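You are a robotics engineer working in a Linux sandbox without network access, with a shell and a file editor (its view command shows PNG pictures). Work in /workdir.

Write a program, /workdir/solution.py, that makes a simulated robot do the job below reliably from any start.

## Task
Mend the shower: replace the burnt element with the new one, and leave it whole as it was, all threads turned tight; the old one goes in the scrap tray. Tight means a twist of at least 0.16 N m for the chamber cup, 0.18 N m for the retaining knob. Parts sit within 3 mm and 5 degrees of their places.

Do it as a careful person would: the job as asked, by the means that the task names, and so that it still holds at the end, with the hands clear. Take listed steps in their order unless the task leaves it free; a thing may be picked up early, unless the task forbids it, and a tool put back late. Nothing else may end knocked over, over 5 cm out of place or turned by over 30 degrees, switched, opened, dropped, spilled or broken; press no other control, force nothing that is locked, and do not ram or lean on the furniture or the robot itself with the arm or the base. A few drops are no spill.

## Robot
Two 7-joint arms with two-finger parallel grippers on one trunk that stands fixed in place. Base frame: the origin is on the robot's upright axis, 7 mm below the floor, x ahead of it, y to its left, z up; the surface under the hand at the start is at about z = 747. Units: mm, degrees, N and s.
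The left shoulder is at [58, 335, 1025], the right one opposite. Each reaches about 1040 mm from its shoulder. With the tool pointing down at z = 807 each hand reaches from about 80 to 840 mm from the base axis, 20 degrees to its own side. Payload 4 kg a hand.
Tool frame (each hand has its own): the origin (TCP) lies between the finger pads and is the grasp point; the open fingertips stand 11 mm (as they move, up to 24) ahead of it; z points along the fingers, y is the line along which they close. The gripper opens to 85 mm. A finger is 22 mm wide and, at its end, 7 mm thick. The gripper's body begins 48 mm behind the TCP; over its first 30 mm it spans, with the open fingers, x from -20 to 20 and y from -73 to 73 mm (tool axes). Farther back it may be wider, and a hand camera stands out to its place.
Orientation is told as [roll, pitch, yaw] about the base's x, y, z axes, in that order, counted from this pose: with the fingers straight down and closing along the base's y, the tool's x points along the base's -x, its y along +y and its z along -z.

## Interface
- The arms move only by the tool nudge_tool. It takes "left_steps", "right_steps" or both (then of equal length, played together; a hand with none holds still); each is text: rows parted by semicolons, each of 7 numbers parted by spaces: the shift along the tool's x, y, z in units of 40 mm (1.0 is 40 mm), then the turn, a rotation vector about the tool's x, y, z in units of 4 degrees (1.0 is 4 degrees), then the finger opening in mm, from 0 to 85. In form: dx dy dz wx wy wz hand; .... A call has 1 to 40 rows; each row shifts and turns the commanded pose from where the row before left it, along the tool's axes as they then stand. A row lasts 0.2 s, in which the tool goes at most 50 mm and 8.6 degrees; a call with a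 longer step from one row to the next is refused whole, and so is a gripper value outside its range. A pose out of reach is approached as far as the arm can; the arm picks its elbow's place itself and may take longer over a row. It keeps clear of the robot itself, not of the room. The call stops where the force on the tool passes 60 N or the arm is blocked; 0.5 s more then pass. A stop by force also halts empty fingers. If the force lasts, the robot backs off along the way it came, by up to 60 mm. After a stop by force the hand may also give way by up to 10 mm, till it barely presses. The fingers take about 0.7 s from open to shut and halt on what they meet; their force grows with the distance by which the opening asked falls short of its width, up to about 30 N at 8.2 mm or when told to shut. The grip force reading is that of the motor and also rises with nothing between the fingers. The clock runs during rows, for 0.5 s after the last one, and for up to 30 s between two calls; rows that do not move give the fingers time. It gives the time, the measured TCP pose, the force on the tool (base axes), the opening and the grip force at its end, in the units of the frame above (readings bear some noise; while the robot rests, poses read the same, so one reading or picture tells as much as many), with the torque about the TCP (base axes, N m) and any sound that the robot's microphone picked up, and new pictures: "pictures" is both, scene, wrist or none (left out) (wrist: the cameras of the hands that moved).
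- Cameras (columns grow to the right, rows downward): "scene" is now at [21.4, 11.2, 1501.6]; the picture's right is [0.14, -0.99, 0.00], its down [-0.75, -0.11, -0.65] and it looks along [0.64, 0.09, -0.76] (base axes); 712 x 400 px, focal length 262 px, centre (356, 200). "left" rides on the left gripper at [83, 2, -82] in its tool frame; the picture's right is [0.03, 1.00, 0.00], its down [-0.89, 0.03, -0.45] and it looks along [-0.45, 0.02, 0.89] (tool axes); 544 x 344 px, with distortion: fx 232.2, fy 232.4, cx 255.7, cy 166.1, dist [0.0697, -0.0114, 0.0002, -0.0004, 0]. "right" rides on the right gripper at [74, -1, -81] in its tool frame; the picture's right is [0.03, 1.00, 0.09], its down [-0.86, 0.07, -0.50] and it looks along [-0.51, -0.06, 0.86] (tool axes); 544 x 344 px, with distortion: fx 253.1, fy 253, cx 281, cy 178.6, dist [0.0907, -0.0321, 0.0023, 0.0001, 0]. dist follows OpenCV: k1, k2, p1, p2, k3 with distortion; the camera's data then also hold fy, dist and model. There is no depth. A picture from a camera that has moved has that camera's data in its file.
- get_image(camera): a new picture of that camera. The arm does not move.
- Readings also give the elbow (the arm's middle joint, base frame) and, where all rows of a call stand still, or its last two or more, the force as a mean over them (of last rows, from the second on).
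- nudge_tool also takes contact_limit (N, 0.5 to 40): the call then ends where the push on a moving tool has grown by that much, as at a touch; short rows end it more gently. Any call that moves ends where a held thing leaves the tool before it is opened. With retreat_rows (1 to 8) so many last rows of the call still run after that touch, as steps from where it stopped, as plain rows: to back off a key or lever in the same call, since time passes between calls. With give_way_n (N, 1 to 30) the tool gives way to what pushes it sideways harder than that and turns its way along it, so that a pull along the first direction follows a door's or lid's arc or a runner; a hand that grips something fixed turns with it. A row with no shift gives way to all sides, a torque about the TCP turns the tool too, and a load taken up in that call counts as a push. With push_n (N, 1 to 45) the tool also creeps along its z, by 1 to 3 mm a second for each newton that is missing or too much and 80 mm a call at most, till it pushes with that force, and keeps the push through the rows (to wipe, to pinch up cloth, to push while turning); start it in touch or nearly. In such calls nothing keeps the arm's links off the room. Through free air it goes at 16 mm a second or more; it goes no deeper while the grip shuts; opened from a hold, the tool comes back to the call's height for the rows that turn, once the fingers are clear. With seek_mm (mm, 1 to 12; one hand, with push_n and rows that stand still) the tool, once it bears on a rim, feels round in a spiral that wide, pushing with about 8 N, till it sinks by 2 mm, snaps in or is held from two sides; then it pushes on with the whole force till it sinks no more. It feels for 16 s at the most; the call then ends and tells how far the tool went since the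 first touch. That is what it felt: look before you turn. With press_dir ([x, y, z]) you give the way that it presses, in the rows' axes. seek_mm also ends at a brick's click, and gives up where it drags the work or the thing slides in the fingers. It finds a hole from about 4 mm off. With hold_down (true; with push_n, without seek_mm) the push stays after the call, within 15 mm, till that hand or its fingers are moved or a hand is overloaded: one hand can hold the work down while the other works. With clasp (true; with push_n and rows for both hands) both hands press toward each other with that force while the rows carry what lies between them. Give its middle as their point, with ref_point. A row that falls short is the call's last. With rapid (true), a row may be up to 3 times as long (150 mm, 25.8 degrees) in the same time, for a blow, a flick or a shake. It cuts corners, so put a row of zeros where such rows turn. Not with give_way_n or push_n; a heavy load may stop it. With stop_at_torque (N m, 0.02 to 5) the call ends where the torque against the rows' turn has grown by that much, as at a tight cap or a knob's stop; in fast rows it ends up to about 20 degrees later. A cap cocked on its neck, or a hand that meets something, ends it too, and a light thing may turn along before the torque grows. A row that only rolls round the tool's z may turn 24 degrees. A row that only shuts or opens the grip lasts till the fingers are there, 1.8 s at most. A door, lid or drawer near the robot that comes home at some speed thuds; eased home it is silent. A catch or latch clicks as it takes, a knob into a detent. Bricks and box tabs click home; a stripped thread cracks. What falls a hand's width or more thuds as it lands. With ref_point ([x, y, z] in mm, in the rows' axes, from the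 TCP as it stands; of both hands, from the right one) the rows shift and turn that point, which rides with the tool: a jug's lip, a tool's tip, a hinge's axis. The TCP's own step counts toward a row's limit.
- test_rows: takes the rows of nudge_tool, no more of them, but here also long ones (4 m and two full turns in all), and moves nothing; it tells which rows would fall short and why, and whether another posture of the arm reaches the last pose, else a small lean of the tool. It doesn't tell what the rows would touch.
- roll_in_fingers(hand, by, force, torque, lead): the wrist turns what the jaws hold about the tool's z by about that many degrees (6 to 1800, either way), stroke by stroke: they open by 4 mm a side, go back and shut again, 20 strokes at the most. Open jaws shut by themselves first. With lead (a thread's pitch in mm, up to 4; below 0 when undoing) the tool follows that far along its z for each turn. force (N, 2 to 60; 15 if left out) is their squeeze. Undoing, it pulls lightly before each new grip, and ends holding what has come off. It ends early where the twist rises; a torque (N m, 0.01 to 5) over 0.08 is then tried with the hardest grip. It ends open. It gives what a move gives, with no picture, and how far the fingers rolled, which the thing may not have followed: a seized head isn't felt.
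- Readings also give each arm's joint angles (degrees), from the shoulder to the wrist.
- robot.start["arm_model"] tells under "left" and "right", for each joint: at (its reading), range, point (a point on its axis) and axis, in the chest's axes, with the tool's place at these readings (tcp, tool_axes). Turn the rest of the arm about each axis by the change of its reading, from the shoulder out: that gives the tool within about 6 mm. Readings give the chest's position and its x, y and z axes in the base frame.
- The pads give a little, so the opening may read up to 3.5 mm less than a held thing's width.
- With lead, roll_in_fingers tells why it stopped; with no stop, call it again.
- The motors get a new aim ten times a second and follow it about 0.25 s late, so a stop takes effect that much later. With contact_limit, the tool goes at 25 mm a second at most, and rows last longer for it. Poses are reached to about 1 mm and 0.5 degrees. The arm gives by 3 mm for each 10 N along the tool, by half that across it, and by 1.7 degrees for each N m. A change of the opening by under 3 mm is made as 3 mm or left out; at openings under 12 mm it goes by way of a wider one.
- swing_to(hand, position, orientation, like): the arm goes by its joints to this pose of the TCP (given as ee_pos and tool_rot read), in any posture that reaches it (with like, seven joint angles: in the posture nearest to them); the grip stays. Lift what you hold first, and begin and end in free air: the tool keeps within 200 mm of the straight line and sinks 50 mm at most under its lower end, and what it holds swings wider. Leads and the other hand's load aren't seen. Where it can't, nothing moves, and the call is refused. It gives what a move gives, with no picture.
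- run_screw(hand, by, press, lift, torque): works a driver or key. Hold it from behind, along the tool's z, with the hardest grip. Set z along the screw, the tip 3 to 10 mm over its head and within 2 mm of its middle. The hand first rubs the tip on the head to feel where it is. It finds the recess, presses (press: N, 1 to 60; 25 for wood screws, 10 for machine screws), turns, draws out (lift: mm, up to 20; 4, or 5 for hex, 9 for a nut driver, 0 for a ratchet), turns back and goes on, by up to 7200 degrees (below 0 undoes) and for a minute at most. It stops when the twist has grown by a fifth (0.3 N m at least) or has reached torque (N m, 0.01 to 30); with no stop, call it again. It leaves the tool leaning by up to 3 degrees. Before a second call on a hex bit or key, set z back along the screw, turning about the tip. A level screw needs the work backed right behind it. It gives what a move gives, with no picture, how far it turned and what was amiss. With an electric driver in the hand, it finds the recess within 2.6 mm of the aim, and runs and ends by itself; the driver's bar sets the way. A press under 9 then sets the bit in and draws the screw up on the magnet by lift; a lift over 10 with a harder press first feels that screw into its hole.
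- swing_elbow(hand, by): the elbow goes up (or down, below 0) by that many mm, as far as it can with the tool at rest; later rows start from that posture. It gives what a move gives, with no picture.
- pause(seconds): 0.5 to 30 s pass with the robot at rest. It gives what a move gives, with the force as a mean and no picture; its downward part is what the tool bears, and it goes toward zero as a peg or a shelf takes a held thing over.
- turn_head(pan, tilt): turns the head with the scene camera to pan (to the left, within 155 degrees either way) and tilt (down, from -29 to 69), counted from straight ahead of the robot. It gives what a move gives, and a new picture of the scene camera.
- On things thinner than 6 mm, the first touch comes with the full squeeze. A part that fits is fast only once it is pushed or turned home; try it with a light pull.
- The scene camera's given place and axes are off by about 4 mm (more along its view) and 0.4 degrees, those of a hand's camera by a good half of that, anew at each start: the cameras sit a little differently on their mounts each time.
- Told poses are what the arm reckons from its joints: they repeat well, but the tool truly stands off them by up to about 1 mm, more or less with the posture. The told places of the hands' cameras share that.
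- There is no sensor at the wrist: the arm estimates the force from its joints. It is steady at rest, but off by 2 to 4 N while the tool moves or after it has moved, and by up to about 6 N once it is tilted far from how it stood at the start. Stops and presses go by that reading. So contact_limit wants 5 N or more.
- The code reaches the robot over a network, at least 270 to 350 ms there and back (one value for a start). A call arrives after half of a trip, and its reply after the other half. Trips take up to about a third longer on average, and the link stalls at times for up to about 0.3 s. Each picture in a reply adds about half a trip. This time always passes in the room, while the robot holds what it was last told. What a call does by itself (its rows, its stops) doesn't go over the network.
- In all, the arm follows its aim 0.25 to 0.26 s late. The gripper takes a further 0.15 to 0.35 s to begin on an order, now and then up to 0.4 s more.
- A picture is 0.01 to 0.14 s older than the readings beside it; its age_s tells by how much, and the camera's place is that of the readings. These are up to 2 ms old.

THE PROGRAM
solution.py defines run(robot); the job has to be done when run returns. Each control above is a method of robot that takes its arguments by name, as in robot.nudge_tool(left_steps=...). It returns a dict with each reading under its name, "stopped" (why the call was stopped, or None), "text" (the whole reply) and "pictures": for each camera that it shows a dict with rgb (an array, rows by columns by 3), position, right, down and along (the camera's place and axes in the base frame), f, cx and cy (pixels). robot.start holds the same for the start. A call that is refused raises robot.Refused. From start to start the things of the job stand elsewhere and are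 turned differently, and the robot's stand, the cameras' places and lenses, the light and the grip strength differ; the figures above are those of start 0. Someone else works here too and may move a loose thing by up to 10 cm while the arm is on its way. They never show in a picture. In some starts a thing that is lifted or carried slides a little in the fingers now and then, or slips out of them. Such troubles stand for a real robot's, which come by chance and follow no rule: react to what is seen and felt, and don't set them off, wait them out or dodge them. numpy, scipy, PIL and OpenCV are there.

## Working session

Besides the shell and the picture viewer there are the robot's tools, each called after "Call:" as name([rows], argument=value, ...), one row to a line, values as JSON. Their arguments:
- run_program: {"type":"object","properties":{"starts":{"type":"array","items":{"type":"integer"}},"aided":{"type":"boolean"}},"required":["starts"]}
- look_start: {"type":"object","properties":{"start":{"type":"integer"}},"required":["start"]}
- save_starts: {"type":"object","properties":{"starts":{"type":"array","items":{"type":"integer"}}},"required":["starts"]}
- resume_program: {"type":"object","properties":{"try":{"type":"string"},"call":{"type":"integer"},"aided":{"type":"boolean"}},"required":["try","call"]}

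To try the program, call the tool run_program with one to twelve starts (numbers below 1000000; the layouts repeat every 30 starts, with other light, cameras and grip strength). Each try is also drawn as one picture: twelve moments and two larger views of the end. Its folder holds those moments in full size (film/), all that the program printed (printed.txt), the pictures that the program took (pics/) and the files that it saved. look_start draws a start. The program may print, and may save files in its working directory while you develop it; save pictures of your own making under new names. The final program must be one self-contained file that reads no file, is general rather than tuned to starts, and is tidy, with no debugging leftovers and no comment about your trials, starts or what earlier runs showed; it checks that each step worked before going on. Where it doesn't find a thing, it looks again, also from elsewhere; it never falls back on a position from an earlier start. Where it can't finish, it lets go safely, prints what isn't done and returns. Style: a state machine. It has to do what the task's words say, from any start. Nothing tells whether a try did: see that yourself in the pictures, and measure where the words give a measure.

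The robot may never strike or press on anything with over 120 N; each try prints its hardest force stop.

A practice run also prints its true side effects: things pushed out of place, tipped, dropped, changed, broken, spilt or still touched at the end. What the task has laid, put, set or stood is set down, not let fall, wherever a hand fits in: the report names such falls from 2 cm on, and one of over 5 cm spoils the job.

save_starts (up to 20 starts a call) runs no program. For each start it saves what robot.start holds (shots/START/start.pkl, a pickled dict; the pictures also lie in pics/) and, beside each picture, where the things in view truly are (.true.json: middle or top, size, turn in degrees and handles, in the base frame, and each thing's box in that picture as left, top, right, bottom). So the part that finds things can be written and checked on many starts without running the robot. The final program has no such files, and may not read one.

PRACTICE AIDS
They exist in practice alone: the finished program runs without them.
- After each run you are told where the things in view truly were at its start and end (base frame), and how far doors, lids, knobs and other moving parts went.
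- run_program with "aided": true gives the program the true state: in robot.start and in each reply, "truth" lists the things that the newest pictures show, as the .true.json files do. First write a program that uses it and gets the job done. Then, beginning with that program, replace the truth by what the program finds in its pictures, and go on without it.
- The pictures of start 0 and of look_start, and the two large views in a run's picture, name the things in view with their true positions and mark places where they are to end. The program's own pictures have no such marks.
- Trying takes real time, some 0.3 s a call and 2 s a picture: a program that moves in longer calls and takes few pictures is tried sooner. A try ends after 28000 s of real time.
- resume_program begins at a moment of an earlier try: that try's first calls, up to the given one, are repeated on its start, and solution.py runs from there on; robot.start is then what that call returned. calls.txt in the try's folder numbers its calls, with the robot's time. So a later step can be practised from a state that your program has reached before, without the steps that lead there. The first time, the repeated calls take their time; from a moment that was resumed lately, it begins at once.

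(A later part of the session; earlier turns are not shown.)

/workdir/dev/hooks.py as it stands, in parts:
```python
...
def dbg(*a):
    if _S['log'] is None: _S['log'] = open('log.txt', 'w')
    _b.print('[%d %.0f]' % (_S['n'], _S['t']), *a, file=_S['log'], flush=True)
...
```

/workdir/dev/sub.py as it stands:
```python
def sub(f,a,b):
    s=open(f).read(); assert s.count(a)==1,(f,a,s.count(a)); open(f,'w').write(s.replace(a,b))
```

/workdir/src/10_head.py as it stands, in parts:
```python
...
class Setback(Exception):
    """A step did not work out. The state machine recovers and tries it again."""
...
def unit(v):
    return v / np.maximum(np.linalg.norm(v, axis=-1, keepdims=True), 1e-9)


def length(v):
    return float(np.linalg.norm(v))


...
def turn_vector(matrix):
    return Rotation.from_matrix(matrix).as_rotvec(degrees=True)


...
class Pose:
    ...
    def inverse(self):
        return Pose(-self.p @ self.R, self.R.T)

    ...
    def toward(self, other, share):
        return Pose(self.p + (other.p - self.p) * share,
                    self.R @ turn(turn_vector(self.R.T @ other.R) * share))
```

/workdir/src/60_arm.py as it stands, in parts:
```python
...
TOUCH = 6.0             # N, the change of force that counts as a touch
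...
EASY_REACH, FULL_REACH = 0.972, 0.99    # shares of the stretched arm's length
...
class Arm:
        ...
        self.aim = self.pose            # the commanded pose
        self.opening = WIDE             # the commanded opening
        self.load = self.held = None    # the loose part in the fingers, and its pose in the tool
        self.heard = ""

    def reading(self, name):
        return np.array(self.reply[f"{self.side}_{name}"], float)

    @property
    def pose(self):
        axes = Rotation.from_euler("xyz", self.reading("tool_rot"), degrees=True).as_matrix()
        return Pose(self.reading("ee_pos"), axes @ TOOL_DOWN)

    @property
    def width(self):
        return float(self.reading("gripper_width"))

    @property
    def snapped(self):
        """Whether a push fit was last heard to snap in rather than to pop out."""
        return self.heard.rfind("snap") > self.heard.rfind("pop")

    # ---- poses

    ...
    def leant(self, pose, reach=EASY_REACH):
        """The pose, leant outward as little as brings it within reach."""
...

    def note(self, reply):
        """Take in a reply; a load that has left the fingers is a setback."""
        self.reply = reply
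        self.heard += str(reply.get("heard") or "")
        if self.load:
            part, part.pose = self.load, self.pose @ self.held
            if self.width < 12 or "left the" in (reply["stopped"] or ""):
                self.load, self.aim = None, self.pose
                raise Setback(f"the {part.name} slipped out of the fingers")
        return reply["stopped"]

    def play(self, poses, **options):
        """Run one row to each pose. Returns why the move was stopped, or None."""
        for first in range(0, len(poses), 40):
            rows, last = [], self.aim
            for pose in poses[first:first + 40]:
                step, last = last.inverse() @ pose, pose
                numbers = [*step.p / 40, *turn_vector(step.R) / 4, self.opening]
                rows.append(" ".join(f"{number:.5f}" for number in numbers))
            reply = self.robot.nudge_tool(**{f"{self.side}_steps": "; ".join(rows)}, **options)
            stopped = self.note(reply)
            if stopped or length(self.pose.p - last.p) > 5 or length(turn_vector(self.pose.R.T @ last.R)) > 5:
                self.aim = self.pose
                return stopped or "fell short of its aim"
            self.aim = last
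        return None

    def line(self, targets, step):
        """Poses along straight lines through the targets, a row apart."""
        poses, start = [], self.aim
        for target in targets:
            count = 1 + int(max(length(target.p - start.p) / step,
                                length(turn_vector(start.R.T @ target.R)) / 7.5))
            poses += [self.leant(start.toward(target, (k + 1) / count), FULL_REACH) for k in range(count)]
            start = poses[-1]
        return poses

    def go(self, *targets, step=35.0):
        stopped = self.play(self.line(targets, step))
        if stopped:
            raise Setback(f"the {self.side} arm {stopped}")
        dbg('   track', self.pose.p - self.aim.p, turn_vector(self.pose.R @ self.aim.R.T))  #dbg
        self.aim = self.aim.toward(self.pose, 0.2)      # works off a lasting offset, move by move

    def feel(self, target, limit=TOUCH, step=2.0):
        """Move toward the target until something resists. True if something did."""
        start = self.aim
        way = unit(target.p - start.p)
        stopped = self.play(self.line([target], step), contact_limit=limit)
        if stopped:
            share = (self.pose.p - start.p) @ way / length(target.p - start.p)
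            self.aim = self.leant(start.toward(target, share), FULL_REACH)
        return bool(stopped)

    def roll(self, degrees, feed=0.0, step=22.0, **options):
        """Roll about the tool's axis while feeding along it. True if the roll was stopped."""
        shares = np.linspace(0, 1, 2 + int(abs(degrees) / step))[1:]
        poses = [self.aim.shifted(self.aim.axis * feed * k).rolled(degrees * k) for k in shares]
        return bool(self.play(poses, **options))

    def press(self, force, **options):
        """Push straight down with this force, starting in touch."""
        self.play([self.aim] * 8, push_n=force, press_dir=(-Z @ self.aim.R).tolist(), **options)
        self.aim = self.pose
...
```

```bash
cd /workdir && for d in runs/019* runs/020* runs/021*; do echo "== $d"; grep -h -e '\] base' -e '\] hold' -e slipped $d/log.txt | sed -e 's/slid.*T:/T:/' | cut -c1-120 | paste - - | cut -c1-200; done
```

```text
== runs/019_start1
[45 116] base new element T: off(tool) [-0.53  0.75  0.76] tilt 86/85	[47 120] hold new element T: off(tool) [-1.55  1.21 -0.5 ] tilt 1/0
[81 212] base knob T: off(tool) [-0.33  0.22 -2.16] tilt 0/0	[84 216] base cover T: off(tool) [ 0.18  0.29 -2.16] tilt 0/0
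[86 221] hold cover T: off(tool) [-0.91 -0.13 -2.16] tilt 0/0	[104 264] base burnt element T: off(tool) [ 0.42  0.71 -0.78] tilt 0/0
[109 274] hold burnt element T: off(tool) [-0.47  0.27 -0.22] tilt 4/4	[134 328] base new element T: off(tool) [ 0.76  0.01 -1.13] tilt 0/0
[136 332] hold new element T: off(tool) [ 0.26  0.31 -1.43] tilt 0/0	[165 390] base cover T: off(tool) [ 0.5   0.31 -0.56] tilt 0/0
[167 396] hold cover T: off(tool) [-0.46  0.92 -0.56] tilt 0/0	
== runs/019_start2
[42 104] base new element T: off(tool) [-1.03  0.93  0.58] tilt 86/85	[44 109] hold new element T: off(tool) [-0.77  1.13 -0.1 ] tilt 91/90
[58 144] base new element T: off(tool) [-0.83  0.64 -0.33] tilt 86/85	[60 149] hold new element T: off(tool) [-1.05  0.11  0.44] tilt 1/0
[130 340] base knob T: off(tool) [ 0.63  0.15 -2.7 ] tilt 0/0	[134 349] hold knob T: off(tool) [ 0.12  0.36 -3.4 ] tilt 0/0
[147 377] base plate T: off(tool) [ 0.61 -0.69 -0.82] tilt 0/0	[150 388] hold plate T: off(tool) [-0.05 -0.12 -0.62] tilt 0/0
[179 463] base cup T: off(tool) [-0.14 -0.19  0.01] tilt 0/0	[182 471] hold cup T: off(tool) [-0.27 -0.05 -0.59] tilt 0/0
[199 501] base burnt element T: off(tool) [ 0.06  0.05 -1.21] tilt 0/0	[204 515] hold burnt element T: off(tool) [0.75 0.37 0.59] tilt 0/0
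[229 570] base new element T: off(tool) [ 0.21  0.03 -0.79] tilt 1/0	[231 574] hold new element T: off(tool) [ 0.15  0.39 -1.79] tilt 1/0
[256 631] base new element T: off(tool) [ 0.19  0.35 -1.77] tilt 0/0	[273 669] base new element T: off(tool) [ 0.35  0.27 -1.38] tilt 0/0
[290 707] base new element T: off(tool) [-0.69 -0.6  -1.45] tilt 0/0	[311 748] base new element T: off(tool) [-0.17  0.3   0.4 ] tilt 105/103
[313 755] hold new element T: off(tool) [ 0.27 -0.66 -0.12] tilt 92/90	[327 781] base new element T: off(tool) [-0.04  0.06 -0.14] tilt 86/85
[329 786] hold new element T: off(tool) [-0.8  -0.35 -0.56] tilt 1/0	[347 819] base new element T: off(tool) [ 0.06 -0.54 -0.54] tilt 0/0
[349 823] hold new element T: off(tool) [-0.83 -0.04 -0.34] tilt 0/0	
== runs/019_start4
[42 100] base new element T: off(tool) [ 0.36 -0.03  0.19] tilt 86/85	[44 103] hold new element T: off(tool) [ 0.55 -0.31  0.63] tilt 91/90
[58 129] base new element T: off(tool) [-0.72 -0.85  0.37] tilt 86/85	[60 133] hold new element T: off(tool) [ 0.36 -0.99  0.33] tilt 1/0
[129 308] base knob T: off(tool) [-0.93  0.68 -4.75] tilt 0/0	[133 317] hold knob T: off(tool) [-1.67  0.28 -3.75] tilt 1/0
[146 345] base plate T: off(tool) [ 0.01  0.31 -0.06] tilt 0/0	[149 355] hold plate T: off(tool) [ 0.28 -0.38  0.25] tilt 0/0
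[178 430] base cup T: off(tool) [-0.63  1.25  2.01] tilt 0/0	[181 438] hold cup T: off(tool) [-0.53  0.69  2.51] tilt 0/0
[199 476] base burnt element T: off(tool) [-0.89  0.33 -1.3 ] tilt 0/0	[204 489] hold burnt element T: off(tool) [ 0.21  0.12 -0.65] tilt 8/8
[229 544] base new element T: off(tool) [ 0.17  0.14 -0.04] tilt 0/0	[231 547] hold new element T: off(tool) [-0.84  0.09 -1.14] tilt 0/0
[261 605] base new element T: off(tool) [ 0.93 -0.2  -1.19] tilt 0/0	[278 638] base new element T: off(tool) [ 0.86  0.2  -1.18] tilt 1/0
[281 643] hold new element T: off(tool) [ 1.05 -0.32 -1.78] tilt 1/0	[299 676] base new element T: off(tool) [ 1.75  0.65 -0.12] tilt 0/0
[301 680] hold new element T: off(tool) [ 1.76  0.5  -1.32] tilt 1/0	[330 737] base cup T: off(tool) [ 0.31 -0.23  0.25] tilt 0/0
[332 744] hold cup T: off(tool) [-1.03  0.91 -0.65] tilt 0/0	[389 878] base cup T: off(tool) [-0.19 -0.69  0.51] tilt 0/0
[392 885] hold cup T: off(tool) [ 0.15 -0.83  0.51] tilt 0/0	[410 923] base cup T: off(tool) [ 0.59 -0.12  0.27] tilt 0/0
[412 930] hold cup T: off(tool) [-1.45 -0.26 -0.03] tilt 0/0	[469 1065] base cup T: off(tool) [-0.81 -1.52 -0.39] tilt 0/0
[472 1073] hold cup T: off(tool) [-0.61  0.15 -0.69] tilt 0/0	[490 1111] base cup T: off(tool) [ 1.43  0.25 -0.23] tilt 0/0
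[492 1118] hold cup T: off(tool) [-1.67 -0.19 -1.33] tilt 1/0	[558 1269] base cup T: off(tool) [ 0.3  -1.12 -0.49] tilt 0/0
[561 1277] hold cup T: off(tool) [ 0.18 -0.47 -1.19] tilt 0/0	[579 1314] base cup T: off(tool) [ 0.69  0.11 -0.64] tilt 0/0
[581 1321] hold cup T: off(tool) [-1.92 -0.12 -0.03] tilt 0/0	[613 1374] hold cup T: off(tool) [-1.26 -0.36 -0.84] tilt 1/0
[637 1416] base cup T: off(tool) [-0.17 -0.56 -0.42] tilt 0/0	[639 1424] hold cup T: off(tool) [-2.02  0.06 -0.12] tilt 0/0
[671 1476] hold cup T: off(tool) [-2.14  0.28  0.78] tilt 0/0	
== runs/019_start6
[49 114] base new element T: off(tool) [ 0.25  0.67 -0.96] tilt 86/85	[51 116] hold new element T: off(tool) [-0.27 -0.26 -1.51] tilt 91/90
[65 144] base new element T: off(tool) [ 0.95 -0.28 -0.67] tilt 86/85	[67 148] hold new element T: off(tool) [-0.21  0.38 -0.9 ] tilt 1/0
[129 313] base knob T: off(tool) [-0.25 -0.62  0.79] tilt 1/0	[133 322] hold knob T: off(tool) [ 0.16 -1.35  1.79] tilt 1/0
[146 350] base plate T: off(tool) [ 0.06 -0.19 -0.39] tilt 0/0	[149 360] hold plate T: off(tool) [-0.37  0.62  0.12] tilt 0/0
[178 432] base cup T: off(tool) [-1.03  0.29  1.52] tilt 0/0	[181 440] hold cup T: off(tool) [-0.61 -0.78  2.71] tilt 0/0
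[199 481] base burnt element T: off(tool) [-0.29 -0.38 -1.09] tilt 0/0	[204 490] hold burnt element T: off(tool) [-0.36 -0.23 -0.39] tilt 0/0
[229 541] base new element T: off(tool) [-0.7   0.58 -1.23] tilt 0/0	[231 545] hold new element T: off(tool) [-0.89  0.22 -1.73] tilt 0/0
[255 595] base new element T: off(tool) [-0.03 -0.41 -1.73] tilt 0/0	[272 630] base new element T: off(tool) [-0.14 -0.43 -1.89] tilt 0/0
[289 661] base new element T: off(tool) [-0.12 -0.33 -1.96] tilt 0/0	[306 693] base new element T: off(tool) [-0.08 -0.24 -1.97] tilt 0/0
== runs/020_start1
== runs/021_start18
[42 105] base new element T: off(tool) [ 0.82  0.81 -0.4 ] tilt 86/85	[44 108] hold new element T: off(tool) [0.14 0.64 0.41] tilt 91/90
[58 135] base new element T: off(tool) [ 1.21 -0.78  0.38] tilt 86/85	[60 140] hold new element T: off(tool) [0.17 0.91 0.57] tilt 1/0
[132 318] base knob T: off(tool) [-1.29 -0.58  2.34] tilt 0/0	[136 327] hold knob T: off(tool) [-1.19 -0.13  2.65] tilt 0/0
[149 355] base plate T: off(tool) [-0.55  1.51  0.  ] tilt 0/0	[152 365] hold plate T: off(tool) [-0.01  1.24 -0.4 ] tilt 0/0
[181 441] base cup T: off(tool) [-0.36 -0.54  1.89] tilt 0/0	[184 449] hold cup T: off(tool) [0.15 0.02 2.29] tilt 0/0
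[202 491] base burnt element T: off(tool) [ 0.01 -0.01 -1.11] tilt 0/0	[208 506] hold burnt element T: off(tool) [ 0.01  0.88 -0.12] tilt 0/0
[233 562] base new element T: off(tool) [-0.42  0.71 -0.76] tilt 1/0	[235 565] hold new element T: off(tool) [ 0.17  0.68 -1.56] tilt 1/0
[256 607] base new element T: off(tool) [-0.14  0.98 -0.91] tilt 0/0	[277 653] base new element T: off(tool) [-0.26  0.89 -0.65] tilt 0/0
[280 658] hold new element T: off(tool) [-1.08  0.59 -1.25] tilt 0/0	[306 706] base new element T: off(tool) [ 0.98  0.72 -1.04] tilt 1/0
[308 710] hold new element T: off(tool) [ 0.18  1.28 -1.54] tilt 1/0	[329 751] base new element T: off(tool) [ 0.09  0.61 -1.03] tilt 0/0
[333 758] hold new element T: off(tool) [ 0.81  1.02 -1.43] tilt 0/0	[351 792] base new element T: off(tool) [-0.35  0.23 -0.52] tilt 1/0
[353 795] hold new element T: off(tool) [-0.85  1.03 -1.62] tilt 1/0	[374 839] base new element T: off(tool) [ 0.04  0.45 -0.5 ] tilt 0/0
[377 845] hold new element T: off(tool) [-0.15  0.7  -0.1 ] tilt 0/0	[395 879] base new element T: off(tool) [ 0.46  0.35 -0.19] tilt 1/0
[397 882] hold new element T: off(tool) [0.22 0.72 0.21] tilt 1/0	
== runs/021_start26
[46 110] base new element T: off(tool) [ 0.49 -0.05  0.2 ] tilt 86/85	[49 121] hold new element T: off(tool) [ 1.05 -0.82  0.49] tilt 91/90
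[64 159] base new element T: off(tool) [-0.36  0.01 -0.08] tilt 86/85	[66 164] hold new element T: off(tool) [-0.84 -0.45 -0.33] tilt 1/0
[101 256] base knob T: off(tool) [ 0.85 -0.12 -2.19] tilt 1/0	[104 260] base cover T: off(tool) [ 0.81 -0.25 -1.19] tilt 1/0
[106 265] hold cover T: off(tool) [ 0.53  0.48 -1.49] tilt 1/0	[123 297] base burnt element T: off(tool) [-0.23  0.37 -0.75] tilt 0/0
[131 314] hold burnt element T: off(tool) [ 0.24 -0.35 -0.15] tilt 0/0	[156 371] base new element T: off(tool) [-0.42 -0.27 -0.52] tilt 0/0
[158 375] hold new element T: off(tool) [-1.02 -0.25 -0.33] tilt 0/0	[180 422] base new element T: off(tool) [-0.27  0.31 -1.95] tilt 0/0
[184 430] hold new element T: off(tool) [-0.21  0.22 -1.55] tilt 0/0	[202 463] base new element T: off(tool) [-0.52 -0.19 -1.43] tilt 0/0
[204 468] hold new element T: off(tool) [-0.02 -0.32 -1.43] tilt 0/0	[225 511] base new element T: off(tool) [-0.31  0.03 -1.76] tilt 0/0
[246 549] base new element T: off(tool) [-0.4   0.86 -1.83] tilt 0/0	[249 556] hold new element T: off(tool) [-0.12  0.52 -1.63] tilt 1/0
[267 589] base new element T: off(tool) [ 0.27  0.28 -1.7 ] tilt 1/0	[269 594] hold new element T: off(tool) [ 0.65  0.93 -1.7 ] tilt 1/0
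[290 641] base new element T: off(tool) [-0.17  0.17 -1.68] tilt 0/0	[294 648] hold new element T: off(tool) [ 0.19  0.19 -1.18] tilt 0/0
[312 682] base new element T: off(tool) [-0.29  0.14 -1.69] tilt 0/0	[314 688] hold new element T: off(tool) [ 0.26  0.51 -1.19] tilt 0/0
== runs/021_start28
== runs/021_start3
[46 110] base new element T: off(tool) [0.53 0.27 0.3 ] tilt 99/97	[48 114] hold new element T: off(tool) [0.25 0.71 3.23] tilt 90/90
[62 147] base new element T: off(tool) [-1.01  0.05 -0.13] tilt 86/85	[64 152] hold new element T: off(tool) [-0.83  0.14  0.3 ] tilt 1/0
[98 242] base knob T: off(tool) [-0.02 -0.55 -0.51] tilt 0/0	[99 245] PRINT open_shower: the knob slipped out of the fingers
[119 292] base knob T: off(tool) [ 0.99  0.66 -5.41] tilt 0/0	[122 297] base cover T: off(tool) [ 0.19 -0.23 -4.61] tilt 0/0
[124 302] hold cover T: off(tool) [ 0.91  0.11 -5.61] tilt 0/0	[142 342] base burnt element T: off(tool) [ 1.33  0.34 -0.78] tilt 0/0
[150 361] hold burnt element T: off(tool) [-1.    0.64 -0.78] tilt 1/0	[175 419] base new element T: off(tool) [-0.53 -0.13  0.45] tilt 0/0
[177 422] hold new element T: off(tool) [-1.17  0.7   0.24] tilt 0/0	[198 463] base new element T: off(tool) [-0.36  0.61  0.18] tilt 0/0
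[219 508] base new element T: off(tool) [-0.13  0.67 -0.35] tilt 0/0	[223 516] hold new element T: off(tool) [-0.76  0.27 -0.64] tilt 1/0
[241 548] base new element T: off(tool) [ 0.34 -0.42  0.58] tilt 0/0	[243 552] hold new element T: off(tool) [ 0.22 -0.64  0.38] tilt 0/0
[264 593] base new element T: off(tool) [-0.35  0.33 -0.39] tilt 0/0	[268 601] hold new element T: off(tool) [ 0.14 -0.2  -0.8 ] tilt 0/0
[286 634] base new element T: off(tool) [-0.29  0.21 -0.34] tilt 1/0	[288 638] hold new element T: off(tool) [ 0.29  0.26 -0.14] tilt 1/0
[309 680] base new element T: off(tool) [-0.3   0.39 -0.43] tilt 0/0	[315 690] hold new element T: off(tool) [-0.21 -0.21 -1.33] tilt 0/0
== runs/021_start5
[42 107] base new element T: off(tool) [-1.46 -0.59 -0.23] tilt 86/85	[44 113] hold new element T: off(tool) [-1.54 -0.53  0.22] tilt 1/0
[113 296] base knob T: off(tool) [-0.29 -0.66  2.14] tilt 0/0	[117 304] hold knob T: off(tool) [-0.02 -0.85  1.74] tilt 0/0
[130 332] base plate T: off(tool) [-0.48  0.95 -0.3 ] tilt 0/0	[133 342] hold plate T: off(tool) [-0.13  0.12 -0.3 ] tilt 0/0
[162 417] base cup T: off(tool) [ 0.78 -0.44  0.94] tilt 0/0	[165 425] hold cup T: off(tool) [-0.06 -1.06  0.34] tilt 0/0
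[183 467] base burnt element T: off(tool) [ 0.31  0.4  -1.16] tilt 0/0	[189 478] hold burnt element T: off(tool) [ 0.87  0.1  -1.41] tilt 0/0
[214 529] base new element T: off(tool) [-0.68  0.29 -0.83] tilt 1/0	[216 533] hold new element T: off(tool) [-0.47  0.23 -0.83] tilt 1/0
[237 576] base new element T: off(tool) [-0.22  0.46 -1.45] tilt 0/0	[258 621] base new element T: off(tool) [-0.23  0.29 -0.85] tilt 0/0
[262 628] hold new element T: off(tool) [-0.98 -0.07 -0.45] tilt 0/0	[280 661] base new element T: off(tool) [ 0.43  0.17 -1.65] tilt 0/0
[282 665] hold new element T: off(tool) [ 0.2   0.19 -1.55] tilt 0/0	[303 709] base new element T: off(tool) [-0.15  0.39 -1.5 ] tilt 0/0
[324 750] base new element T: off(tool) [ 0.03  0.88 -1.39] tilt 0/0	[327 756] hold new element T: off(tool) [-0.63  0.57 -1.59] tilt 0/0
[345 790] base new element T: off(tool) [-0.44  0.2  -1.24] tilt 0/0	[347 793] hold new element T: off(tool) [-0.1   0.61 -0.54] tilt 0/0
== runs/021_start7
[42 110] base new element T: off(tool) [ 0.08 -0.32 -0.44] tilt 86/85	[44 113] hold new element T: off(tool) [-0.04 -0.27 -0.52] tilt 91/90
[58 146] base new element T: off(tool) [-0.64 -0.3  -0.82] tilt 86/85	[60 152] hold new element T: off(tool) [-0.83 -0.14 -0.87] tilt 1/0
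[129 341] base knob T: off(tool) [0.5  0.4  1.85] tilt 0/0	[133 350] hold knob T: off(tool) [0.49 0.47 1.45] tilt 0/0
[146 379] base plate T: off(tool) [ 0.11  0.23 -0.78] tilt 0/0	[149 389] hold plate T: off(tool) [-0.02 -0.4  -0.88] tilt 0/0
[178 461] base cup T: off(tool) [0.22 0.15 1.44] tilt 0/0	[181 470] hold cup T: off(tool) [ 0.9  -0.06  1.34] tilt 0/0
[199 511] base burnt element T: off(tool) [ 0.06  0.2  -1.36] tilt 0/0	[208 526] hold burnt element T: off(tool) [ 0.4  -1.17 -1.16] tilt 1/0
[233 580] base new element T: off(tool) [-0.83  0.14 -1.16] tilt 0/0	[235 584] hold new element T: off(tool) [-0.79  0.57 -1.46] tilt 0/0
[256 626] base new element T: off(tool) [-0.16 -0.36 -1.99] tilt 0/0	[260 634] hold new element T: off(tool) [ 0.01  0.15 -2.09] tilt 0/0
[278 667] base new element T: off(tool) [ 0.12 -0.44 -1.22] tilt 0/0	[280 671] hold new element T: off(tool) [-0.16 -0.13 -1.42] tilt 0/0
[301 716] base new element T: off(tool) [-0.47 -0.07 -1.6 ] tilt 0/0	[305 724] hold new element T: off(tool) [-0.78 -0.09 -1.4 ] tilt 0/0
[323 757] base new element T: off(tool) [-0.06  0.44 -0.91] tilt 0/0	[325 761] hold new element T: off(tool) [ 0.32  0.5  -2.11] tilt 0/0
[346 809] base new element T: off(tool) [-0.25 -0.43 -2.04] tilt 0/0	[350 817] hold new element T: off(tool) [-0.16 -0.18 -2.25] tilt 0/0
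[368 850] base new element T: off(tool) [ 0.11 -0.11 -1.03] tilt 0/0	[370 854] hold new element T: off(tool) [ 0.01 -0.1  -1.33] tilt 1/0
[391 896] base new element T: off(tool) [-0.4  -0.5  -1.77] tilt 0/0	[395 904] hold new element T: off(tool) [-0.2   0.19 -1.17] tilt 0/0
[413 938] base new element T: off(tool) [-0.45 -0.07 -1.1 ] tilt 0/0	[415 941] hold new element T: off(tool) [-0.48 -0.3  -1.3 ] tilt 0/0
== runs/021_start8
[42 103] base new element T: off(tool) [ 0.68 -1.39 -0.31] tilt 86/85	[44 108] hold new element T: off(tool) [ 1.55 -1.07 -0.3 ] tilt 1/0
[79 196] base knob T: off(tool) [ 0.54 -0.01  0.32] tilt 0/0	[82 200] base cover T: off(tool) [ 0.31 -1.02 -0.78] tilt 0/0
[84 205] hold cover T: off(tool) [ 0.14 -0.76 -0.38] tilt 0/0	[101 236] base burnt element T: off(tool) [-0.12  0.44  1.12] tilt 0/0
[109 251] hold burnt element T: off(tool) [-0.77 -0.36  1.42] tilt 3/4	[134 303] base new element T: off(tool) [ 0.74 -0.14 -0.69] tilt 0/0
[136 306] hold new element T: off(tool) [ 0.19 -0.23 -0.34] tilt 0/0	[158 356] base new element T: off(tool) [-0.51  0.73 -0.21] tilt 0/0
[162 363] hold new element T: off(tool) [-0.69  0.53  0.19] tilt 0/0	[180 397] base new element T: off(tool) [-0.1  -0.24 -0.26] tilt 1/0
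[182 402] hold new element T: off(tool) [ 0.32  0.57 -0.77] tilt 0/0	[203 448] base new element T: off(tool) [-0.32  0.39 -0.59] tilt 0/0
[207 456] hold new element T: off(tool) [-0.74 -0.08 -0.7 ] tilt 0/0	[225 488] base new element T: off(tool) [ 0.66  0.26 -0.66] tilt 0/0
[227 493] hold new element T: off(tool) [ 0.8  -0.31 -1.46] tilt 0/0	[248 542] base new element T: off(tool) [-0.34  0.66 -0.79] tilt 0/0
[252 549] hold new element T: off(tool) [-0.92  0.13 -0.98] tilt 0/0	[270 582] base new element T: off(tool) [-1.    0.18 -0.36] tilt 1/0
[272 587] hold new element T: off(tool) [-0.23  0.91 -0.16] tilt 1/0	[293 629] base new element T: off(tool) [-0.21  0.63 -0.56] tilt 0/0
== runs/021_start9
[42 107] base new element T: off(tool) [-0.16  0.35  0.13] tilt 86/85	[44 110] hold new element T: off(tool) [-0.4  -0.26 -0.61] tilt 91/90
[58 136] base new element T: off(tool) [ 0.15 -0.46 -1.19] tilt 86/85	[60 141] hold new element T: off(tool) [-0.42 -0.66 -1.02] tilt 1/0
[88 202] base new element T: off(tool) [-0.76 -0.1  -1.35] tilt 86/85	[90 207] hold new element T: off(tool) [-0.23 -0.46 -1.25] tilt 1/0
```

```bash
cd /workdir && cat > /tmp/e1.py <<'EOF'
exec(open('dev/sub.py').read())
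A='src/60_arm.py'; S='src/70_skills.py'; J='src/80_job.py'; B='src/50_bench.py'; P='src/20_shapes.py'
s=open(A).read()
a=s.index('    def play(self'); b=s.index('    def line(self')
s=s[:a]+'''    def play(self, poses, **options):
        """Run one row to each pose. Returns why the move was stopped, or None."""
        for first in range(0, len(poses), 40):
            rows, last = [], self.aim
            for pose in poses[first:first + 40]:
                step, last = last.inverse() @ pose, pose
                numbers = [*step.p / 40, *turn_vector(step.R) / 4, self.opening]
                rows.append(" ".join(f"{number:.5f}" for number in numbers))
            reply = self.robot.nudge_tool(**{f"{self.side}_steps": "; ".join(rows)}, **options)
            self.aim = last
            stopped = self.note(reply)
            if stopped:
                return stopped
        return None

'''+s[b:]
a=s.index('    def note(self'); b=s.index('    def play(self')
s=s[:a]+'''    def note(self, reply):
        """Take in a reply, and return why it stopped. A load that has left the fingers is a setback."""
        self.reply = reply
        self.heard += str(reply.get("heard") or "")
        stopped = reply["stopped"] or ("out of reach" if "out of reach" in reply["text"] else None)
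        if stopped:
            self.aim = self.pose
        if self.load:
            part, part.pose = self.load, self.pose @ self.held
            if self.width < 12 or "left the" in (stopped or ""):
                self.load, part.lost = None, True
                raise Setback(f"the {part.name} slipped out of the fingers")
        return stopped

'''+s[b:]
a=s.index('    def go(self'); b=s.index('    def roll(self')
s=s[:a]+'''    def go(self, *targets, step=35.0):
        """Move through free air. After a push the commanded pose has crept away, and it takes a second go."""
        for _ in range(3):
            stopped = self.play(self.line(targets, step))
            if stopped:
                raise Setback(f"the {self.side} arm was stopped: {stopped}")
            if self.miss > 3:
                self.play([self.aim])
            dbg('   track', self.pose.p - self.aim.p, turn_vector(self.pose.R @ self.aim.R.T))  #dbg
            if self.miss <= 3:
                self.aim = self.aim.toward(self.pose, 0.2)      # works off a lasting offset, move by move
                return
            self.aim, targets = self.pose, targets[-1:]
        raise Setback(f"the {self.side} arm fell short of its aim")

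    def feel(self, target, limit=TOUCH, step=2.0):
        """Move toward the target until something resists. True if something did."""
        start = self.aim
        way = unit(target.p - start.p)
        if not self.play(self.line([target], step), contact_limit=limit):
            return self.miss > 3
        share = (self.pose.p - start.p) @ way / length(target.p - start.p)
        self.aim = self.leant(start.toward(target, share), FULL_REACH)
        return True

'''+s[b:]
open(A,'w').write(s)
sub(A,'''    @property
    def snapped(self):''','''    @property
    def miss(self):
        """How far the tool is from its commanded pose, in mm or degrees."""
        off = self.aim.inverse() @ self.pose
        return max(length(off.p), length(turn_vector(off.R)))

    @property
    def snapped(self):''')
EOF
python3 /tmp/e1.py; grep -n "roll(" src/70_skills.py; dev/l 019_start1 160 260 | grep -v track | cut -c1-200 | head -90
```

```text
34:            self.roll(by)
197:        self.roll(second - first)
327:        self.roll(roll - self.roll_of(self.aim))
336:            self.roll(-2 * ROLL, -1.8, step=15)
379:            snug = self.roll(ROLL - self.roll_of(self.aim), feed, step=12, stop_at_torque=SNUG)
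393:            self.roll(1.2)
[160 384]   . nudge r 1  p [460.3, 44.6, 824.1] r [-0.1, -0.1, -1.8] F [1.6, 1.2, -0.4] Tz -0.02 w 34.4 26.1 j [15, 59, -57, 81, 51, 68, 99] 
[160 384] shut cover w-width -0.3 off [-0.31  0.34 44.71]
[161 385]   . nudge r 1  p [460.3, 44.6, 824.1] r [-0.1, -0.1, -1.9] F [1.5, 1.5, -0.4] Tz -0.02 w 50.4 0.1 j [15, 59, -57, 81, 51, 68, 99] 
[162 387]   . nudge r 5  p [460.6, 44.8, 824.0] r [0.1, 0.2, -92.4] F [0.0, 0.4, -2.0] Tz 0.0 w 50.4 0.1 j [48, 45, 9, 82, -8, 53, 51] 
[163 388]   . nudge r 1  p [460.6, 44.7, 824.0] r [0.1, 0.1, -92.0] F [0.0, 0.4, -2.3] Tz 0.01 w 50.4 0.1 j [48, 45, 9, 82, -8, 53, 51] 
[164 390]   . nudge r 1  p [460.6, 44.7, 824.0] r [0.1, 0.1, -92.0] F [0.2, 0.2, -2.2] Tz 0.0 w 34.4 26.0 j [48, 45, 9, 82, -8, 53, 51] 
[164 390] shut cover w-width -0.3 off [-0.26  0.01 44.61]
[165 390]   . get_image {'camera': 'right'}
[165 390] base cover T: off(tool) [ 0.5   0.31 -0.56] tilt 0/0
[166 396]   . nudge r 23  p [680.3, -55.9, 965.0] r [0.0, 0.3, -6.1] F [0.7, 1.7, -2.7] Tz 0.08 w 34.4 26.0 j [22, 61, -7, 20, 6, 99, 149] 
[167 396]   . get_image {'camera': 'right'}
[167 396] hold cover slid 0.8 sup 0.84 [-0.06  0.17 -0.42 -0.63  0.12 -0.42] T: off(tool) [-0.46  0.92 -0.56] tilt 0/0
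[168 398]   . nudge r 3  p [680.1, -56.1, 958.6] r [0.1, 0.2, -6.1] F [0.6, 0.4, -1.5] Tz 0.09 w 34.4 25.8 j [22, 61, -7, 22, 6, 97, 149] 
[169 400]   . nudge r 2  p [680.2, -55.8, 960.1] r [0.1, 0.3, -6.1] F [1.4, 0.4, -2.4] Tz 0.07 w 34.4 25.5 j [22, 61, -7, 22, 6, 98, 149] 
[170 406]   . nudge r 31 {'contact_limit': 6.0} p [680.6, -54.9, 909.7] r [0.0, 0.3, -6.1] F [0.4, -0.7, -0.7] Tz -0.03 w 34.4 25.9 j [22, 61, -7, 32, 6, 88, 148] CONTACT
[170 406] offer cover over 6.9 foot off [0.01 0.19 0.  ] snap
[171 407]   . nudge r 1  p [680.6, -54.9, 909.7] r [0.0, 0.3, -6.1] F [1.2, -0.2, -0.1] Tz -0.04 w 34.4 25.7 j [22, 61, -7, 32, 6, 88, 148] 
[172 414]   . nudge r 26 {'stop_at_torque': 0.35} p [680.6, -55.7, 906.9] r [0.0, -0.1, 54.1] F [0.1, 1.3, 0.2] Tz -0.03 w 34.4 26.1 j [33, 62, 36, 34, -31, 89, -140] 
[172 414] screw False z 4.5 roll 150 -0.03 [0.1 1.3 0.2]
[173 415]   . nudge r 1  p [680.6, -55.7, 906.9] r [0.0, -0.1, 54.1] F [0.5, 1.2, -2.1] Tz -0.08 w 34.4 25.8 j [33, 61, 36, 34, -31, 89, -139] 
[174 417]   . nudge r 1  p [681.0, -55.4, 907.4] r [0.0, -0.1, 53.6] F [1.5, 1.3, -0.9] Tz -0.07 w 48.4 0.0 j [33, 62, 36, 34, -31, 90, -140] 
[175 422]   . nudge r 14  p [680.3, -55.8, 906.9] r [0.3, 0.1, -6.1] F [0.4, 0.3, -0.5] Tz 0.03 w 48.4 0.1 j [13, 66, -50, 32, 44, 92, 137] 
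[176 424]   . nudge r 1  p [680.7, -55.2, 907.1] r [0.3, 0.1, -6.3] F [0.6, -0.3, -1.0] Tz -0.03 w 48.4 0.1 j [13, 66, -50, 32, 44, 92, 136] 
[177 425]   . nudge r 1  p [680.7, -55.3, 907.3] r [0.3, 0.1, -6.3] F [0.3, -0.5, -1.1] Tz -0.03 w 34.0 17.8 j [13, 66, -50, 32, 44, 92, 136] 
[178 432]   . nudge r 25 {'stop_at_torque': 0.35} p [680.7, -55.2, 904.7] r [0.1, 0.2, 53.8] F [-0.3, 1.2, -3.8] Tz 0.1 w 34.0 17.8 j [29, 61, 20, 33, -17, 88, -144] 
[178 432] screw False z 2.3 roll 150 0.1 [-0.3  1.2 -3.8]
[179 434]   . nudge r 1  p [680.7, -55.2, 904.7] r [0.1, 0.2, 53.9] F [-0.3, 1.5, -3.7] Tz 0.07 w 34.0 18.0 j [29, 61, 20, 33, -17, 88, -144] 
[180 436]   . nudge r 1  p [680.6, -55.0, 905.7] r [0.1, 0.2, 53.9] F [0.2, 0.2, -1.6] Tz 0.06 w 49.2 0.0 j [29, 61, 20, 33, -17, 88, -144] 
[181 442]   . nudge r 14  p [680.6, -55.4, 906.0] r [0.2, 0.1, -6.3] F [1.1, -0.3, -2.1] Tz 0.06 w 49.2 0.0 j [15, 64, -38, 32, 33, 90, 139] 
[182 443]   . nudge r 1  p [680.7, -54.7, 905.6] r [0.2, 0.1, -6.3] F [1.5, 0.3, -1.9] Tz 0.06 w 49.2 0.1 j [15, 64, -38, 32, 33, 90, 139] 
[183 445]   . nudge r 1  p [680.7, -55.0, 906.0] r [0.2, 0.1, -6.3] F [1.5, 0.2, -1.7] Tz 0.07 w 34.0 17.5 j [15, 64, -38, 32, 33, 90, 139] 
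[184 448]   . nudge r 25 {'stop_at_torque': 0.35} p [680.9, -55.1, 904.4] r [0.0, 0.2, -146.5] F [3.1, 2.0, -2.4] Tz -0.19 w 34.0 19.2 j [23, 60, -4, 34, 4, 86, 8] TORQUE
[184 448] screw True z 2.0 roll -10 -0.19 [ 3.1  2.  -2.4]
[185 450]   . nudge r 1  p [680.9, -55.1, 904.4] r [0.2, 0.2, -146.4] F [3.4, 2.0, -2.2] Tz -0.14 w 34.0 19.0 j [23, 60, -4, 34, 4, 86, 8] 
[186 451]   . nudge r 1  p [679.9, -54.9, 904.6] r [0.3, 0.2, -145.9] F [0.6, 1.4, -1.2] Tz 0.11 w 48.4 0.1 j [23, 60, -4, 34, 4, 86, 9] 
[187 454]   . nudge r 7  p [680.3, -55.2, 904.1] r [0.1, -0.1, -5.3] F [1.7, 1.9, -0.9] Tz -0.06 w 48.4 0.0 j [13, 65, -47, 33, 42, 90, 138] 
[188 455]   . nudge r 1  p [680.4, -55.4, 904.2] r [0.1, -0.2, -5.5] F [0.6, 1.7, -0.9] Tz -0.06 w 48.4 0.1 j [14, 65, -47, 33, 41, 90, 138] 
[189 457]   . nudge r 1  p [680.4, -55.0, 904.3] r [0.1, -0.2, -5.5] F [0.0, 1.6, -0.8] Tz -0.05 w 33.2 25.1 j [14, 65, -47, 33, 41, 91, 138] 
[190 458]   . nudge r 1  p [680.4, -55.0, 904.3] r [0.1, -0.2, -6.9] F [1.1, 1.1, -0.8] Tz 0.18 w 33.2 25.7 j [14, 65, -46, 33, 41, 90, 136] 
[190 458] twist 0.18 (0.00)
[191 459]   . nudge r 1  p [680.4, -55.0, 904.3] r [0.1, -0.2, -8.7] F [1.0, 0.5, -2.2] Tz 0.2 w 33.2 25.9 j [14, 65, -46, 33, 41, 90, 134] 
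[191 459] twist 0.20 (0.00)
[192 460]   . nudge r 1  p [680.4, -55.0, 904.3] r [0.1, -0.2, -10.5] F [1.1, 0.3, -3.4] Tz 0.47 w 33.2 25.2 j [14, 65, -46, 33, 41, 90, 133] 
[192 460] twist 0.47 (0.00)
[192 460] PRINT The cover took a twist of 0.47 N m.
[193 462]   . nudge r 1  p [680.4, -54.9, 904.5] r [0.0, 0.3, -11.5] F [0.8, 0.7, -3.1] Tz -0.07 w 53.6 0.0 j [14, 66, -46, 32, 40, 91, 132] 
[194 463]   . nudge r 3  p [680.0, -55.6, 939.8] r [0.1, 0.3, -11.5] F [0.5, 2.2, -2.0] Tz -0.02 w 53.6 0.0 j [16, 64, -45, 26, 40, 96, 134] 
[195 465]   . nudge r 1  p [680.0, -55.6, 939.6] r [0.0, 0.3, -11.5] F [0.3, 2.3, -2.1] Tz -0.01 w 0.0 21.0 j [16, 64, -45, 26, 40, 96, 134] 
[196 467]   . nudge r 3  p [680.1, -54.7, 943.6] r [0.1, -0.2, -11.6] F [0.2, 2.4, -1.8] Tz -0.06 w 0.0 21.1 j [16, 64, -45, 26, 40, 96, 134] 
[197 471]   . nudge r 20 {'contact_limit': 6.0} p [680.1, -55.1, 927.3] r [0.1, -0.2, -11.6] F [0.7, 1.6, -0.3] Tz 0.07 w 0.0 21.0 j [15, 64, -45, 30, 40, 94, 133] CONTACT
[198 472]   . nudge r 1  p [680.1, -55.0, 943.5] r [0.1, -0.2, -11.6] F [-0.6, 0.1, -0.2] Tz -0.01 w 0.0 21.1 j [16, 64, -45, 26, 40, 96, 134] 
[199 474]   . nudge r 1  p [680.1, -55.2, 943.5] r [0.1, -0.2, -11.6] F [-0.6, -0.4, 0.0] Tz 0.0 w 84.8 0.0 j [16, 64, -45, 26, 40, 96, 134] 
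[199 474] touch height-top -0.11
[199 474] STATE check_shower
[200 477]   . nudge r 12  p [679.5, -55.3, 953.6] r [0.9, 0.1, -75.9] F [1.2, 0.2, -1.6] Tz 0.06 w 84.8 0.1 j [17, 62, -36, 27, 32, 95, 72] 
[201 477]   . get_image {'camera': 'right'}
[202 481]   . nudge r 8  p [680.0, -54.8, 953.9] r [-1.0, 0.4, 124.0] F [1.1, 1.0, -2.1] Tz 0.03 w 84.8 0.1 j [31, 59, 33, 29, -28, 94, -72] 
[203 481]   . get_image {'camera': 'right'}
[203 481] see_shower [0.21 0.03 0.59] sup 1.00 holes 57 T:[702.0, -62.0, 788.0] yaw -110.0 tilt 0 z [746.0, 830.0] size 162.0
[203 481] shows blue [np.float32(0.86201596), np.float32(0.93491936)]
[204 486]   . nudge r 16  p [420.5, -420.5, 1030.1] r [-0.2, 0.2, 166.3] F [-0.2, -0.2, -2.7] Tz 0.02 w 84.8 0.0 j [14, 10, 34, 100, -6, 72, 8] 
[204 486] PRINT The shower is mended.
[204 486] END
```

```bash
cd /workdir && grep -l "out of reach" runs/*/log.txt | head -30; grep -h "out of reach" runs/019*/log.txt runs/021*/log.txt | cut -c1-330 | head -20; grep -h -o "joints allow.*" -r runs/*/printed.txt | sort | uniq -c | head; grep -h "joints allow" -r runs/*/printed.txt | head -3 | cut -c1-400
```

```text
runs/007_start1/log.txt
runs/007_start2/log.txt
runs/007_start30/log.txt
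runs/007_start7/log.txt
runs/007_start8/log.txt
runs/016_start0/log.txt
runs/021_start28/log.txt
[34 90]   . nudge r 21  p [180.6, -472.9, 861.3] r [0.2, 0.2, 122.3] F [0.6, 0.0, 0.3] Tz 0.08 w 85.2 0.1 j [-100, 10, -55, 145, 16, 30, -26]  right hand out of reach, approached as far as the arm can: row 13 (row 13: joint 4 at its end (1 is at the shoulder); short by 13.0 mm and 4.0 degrees
[38 96]   . nudge r 12  p [134.8, -490.2, 868.8] r [0.0, -0.3, 105.4] F [1.3, 0.7, 0.6] Tz -0.04 w 85.2 0.0 j [-137, 22, -88, 145, 35, 40, -54]  right hand out of reach, approached as far as the arm can: row 6 (row 6: joint 4 at its end (1 is at the shoulder); short by 15.0 mm and 4.0 degrees)
[42 101]   . nudge r 6  p [101.0, -503.3, 865.9] r [0.0, -0.5, 93.0] F [1.8, 0.2, 1.2] Tz 0.07 w 85.2 0.1 j [-146, 25, -88, 145, 39, 42, -60]  right hand out of reach, approached as far as the arm can: row 4 (row 4: joint 4 at its end (1 is at the shoulder); short by 28.0 mm and 6.0 degrees)
[46 106]   . nudge r 5  p [81.1, -511.6, 860.3] r [0.0, -0.6, 85.7] F [0.8, 1.8, 2.1] Tz -0.02 w 85.2 0.1 j [-149, 29, -87, 145, 44, 44, -67]  right hand out of reach, approached as far as the arm can: row 3 (row 3: joint 4 at its end (1 is at the shoulder); short by 10.0 mm and 1.0 degrees)
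[50 111]   . nudge r 5  p [73.2, -514.2, 858.6] r [-0.1, -0.6, 83.0] F [1.0, -0.7, 1.7] Tz 0.01 w 85.2 0.1 j [-151, 30, -87, 145, 46, 44, -69]  right hand out of reach, approached as far as the arm can: row 3 (row 3: joint 4 at its end (1 is at the shoulder); short by 10.0 mm and 1.0 degrees)
      1 joints allow a turn about the tool's z of: [260.0, -90.0]"]
      1 joints allow a turn about the tool's z of: [300.0, -70.0]"]
      1 joints allow a turn about the tool's z of: [310.0, -70.0]"]
      1 joints allow a turn about the tool's z of: [310.0, -80.0]"]
      1 joints allow a turn about the tool's z of: [310.0, -90.0]"]
      1 joints allow a turn about the tool's z of: [320.0, -30.0]"]
      1 joints allow a turn about the tool's z of: [330.0, -60.0]"]
      1 joints allow a turn about the tool's z of: [340.0, -30.0]
      1 joints allow a turn about the tool's z of: [340.0, -30.0]", 'the right tool went since the first touch: [-0.1, 4.4, -6.4]', 'stopped in row 1 (right hand): it sank and bears again, or is held from two sides; the commanded pose is now the measured one']
      1 joints allow a turn about the tool's z of: [340.0, -30.0]", 'the right tool went since the first touch: [-1.3, 0.3, -6.3]', 'stopped in row 1 (right hand): it sank and bears again, or is held from two sides; the commanded pose is now the measured one']
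       ["left joints allow a turn about the tool's z of: [70.0, -350.0]"]
       ["right joints allow a turn about the tool's z of: [360.0, -40.0]"]
       ["right joints allow a turn about the tool's z of: [360.0, -20.0]"]
```

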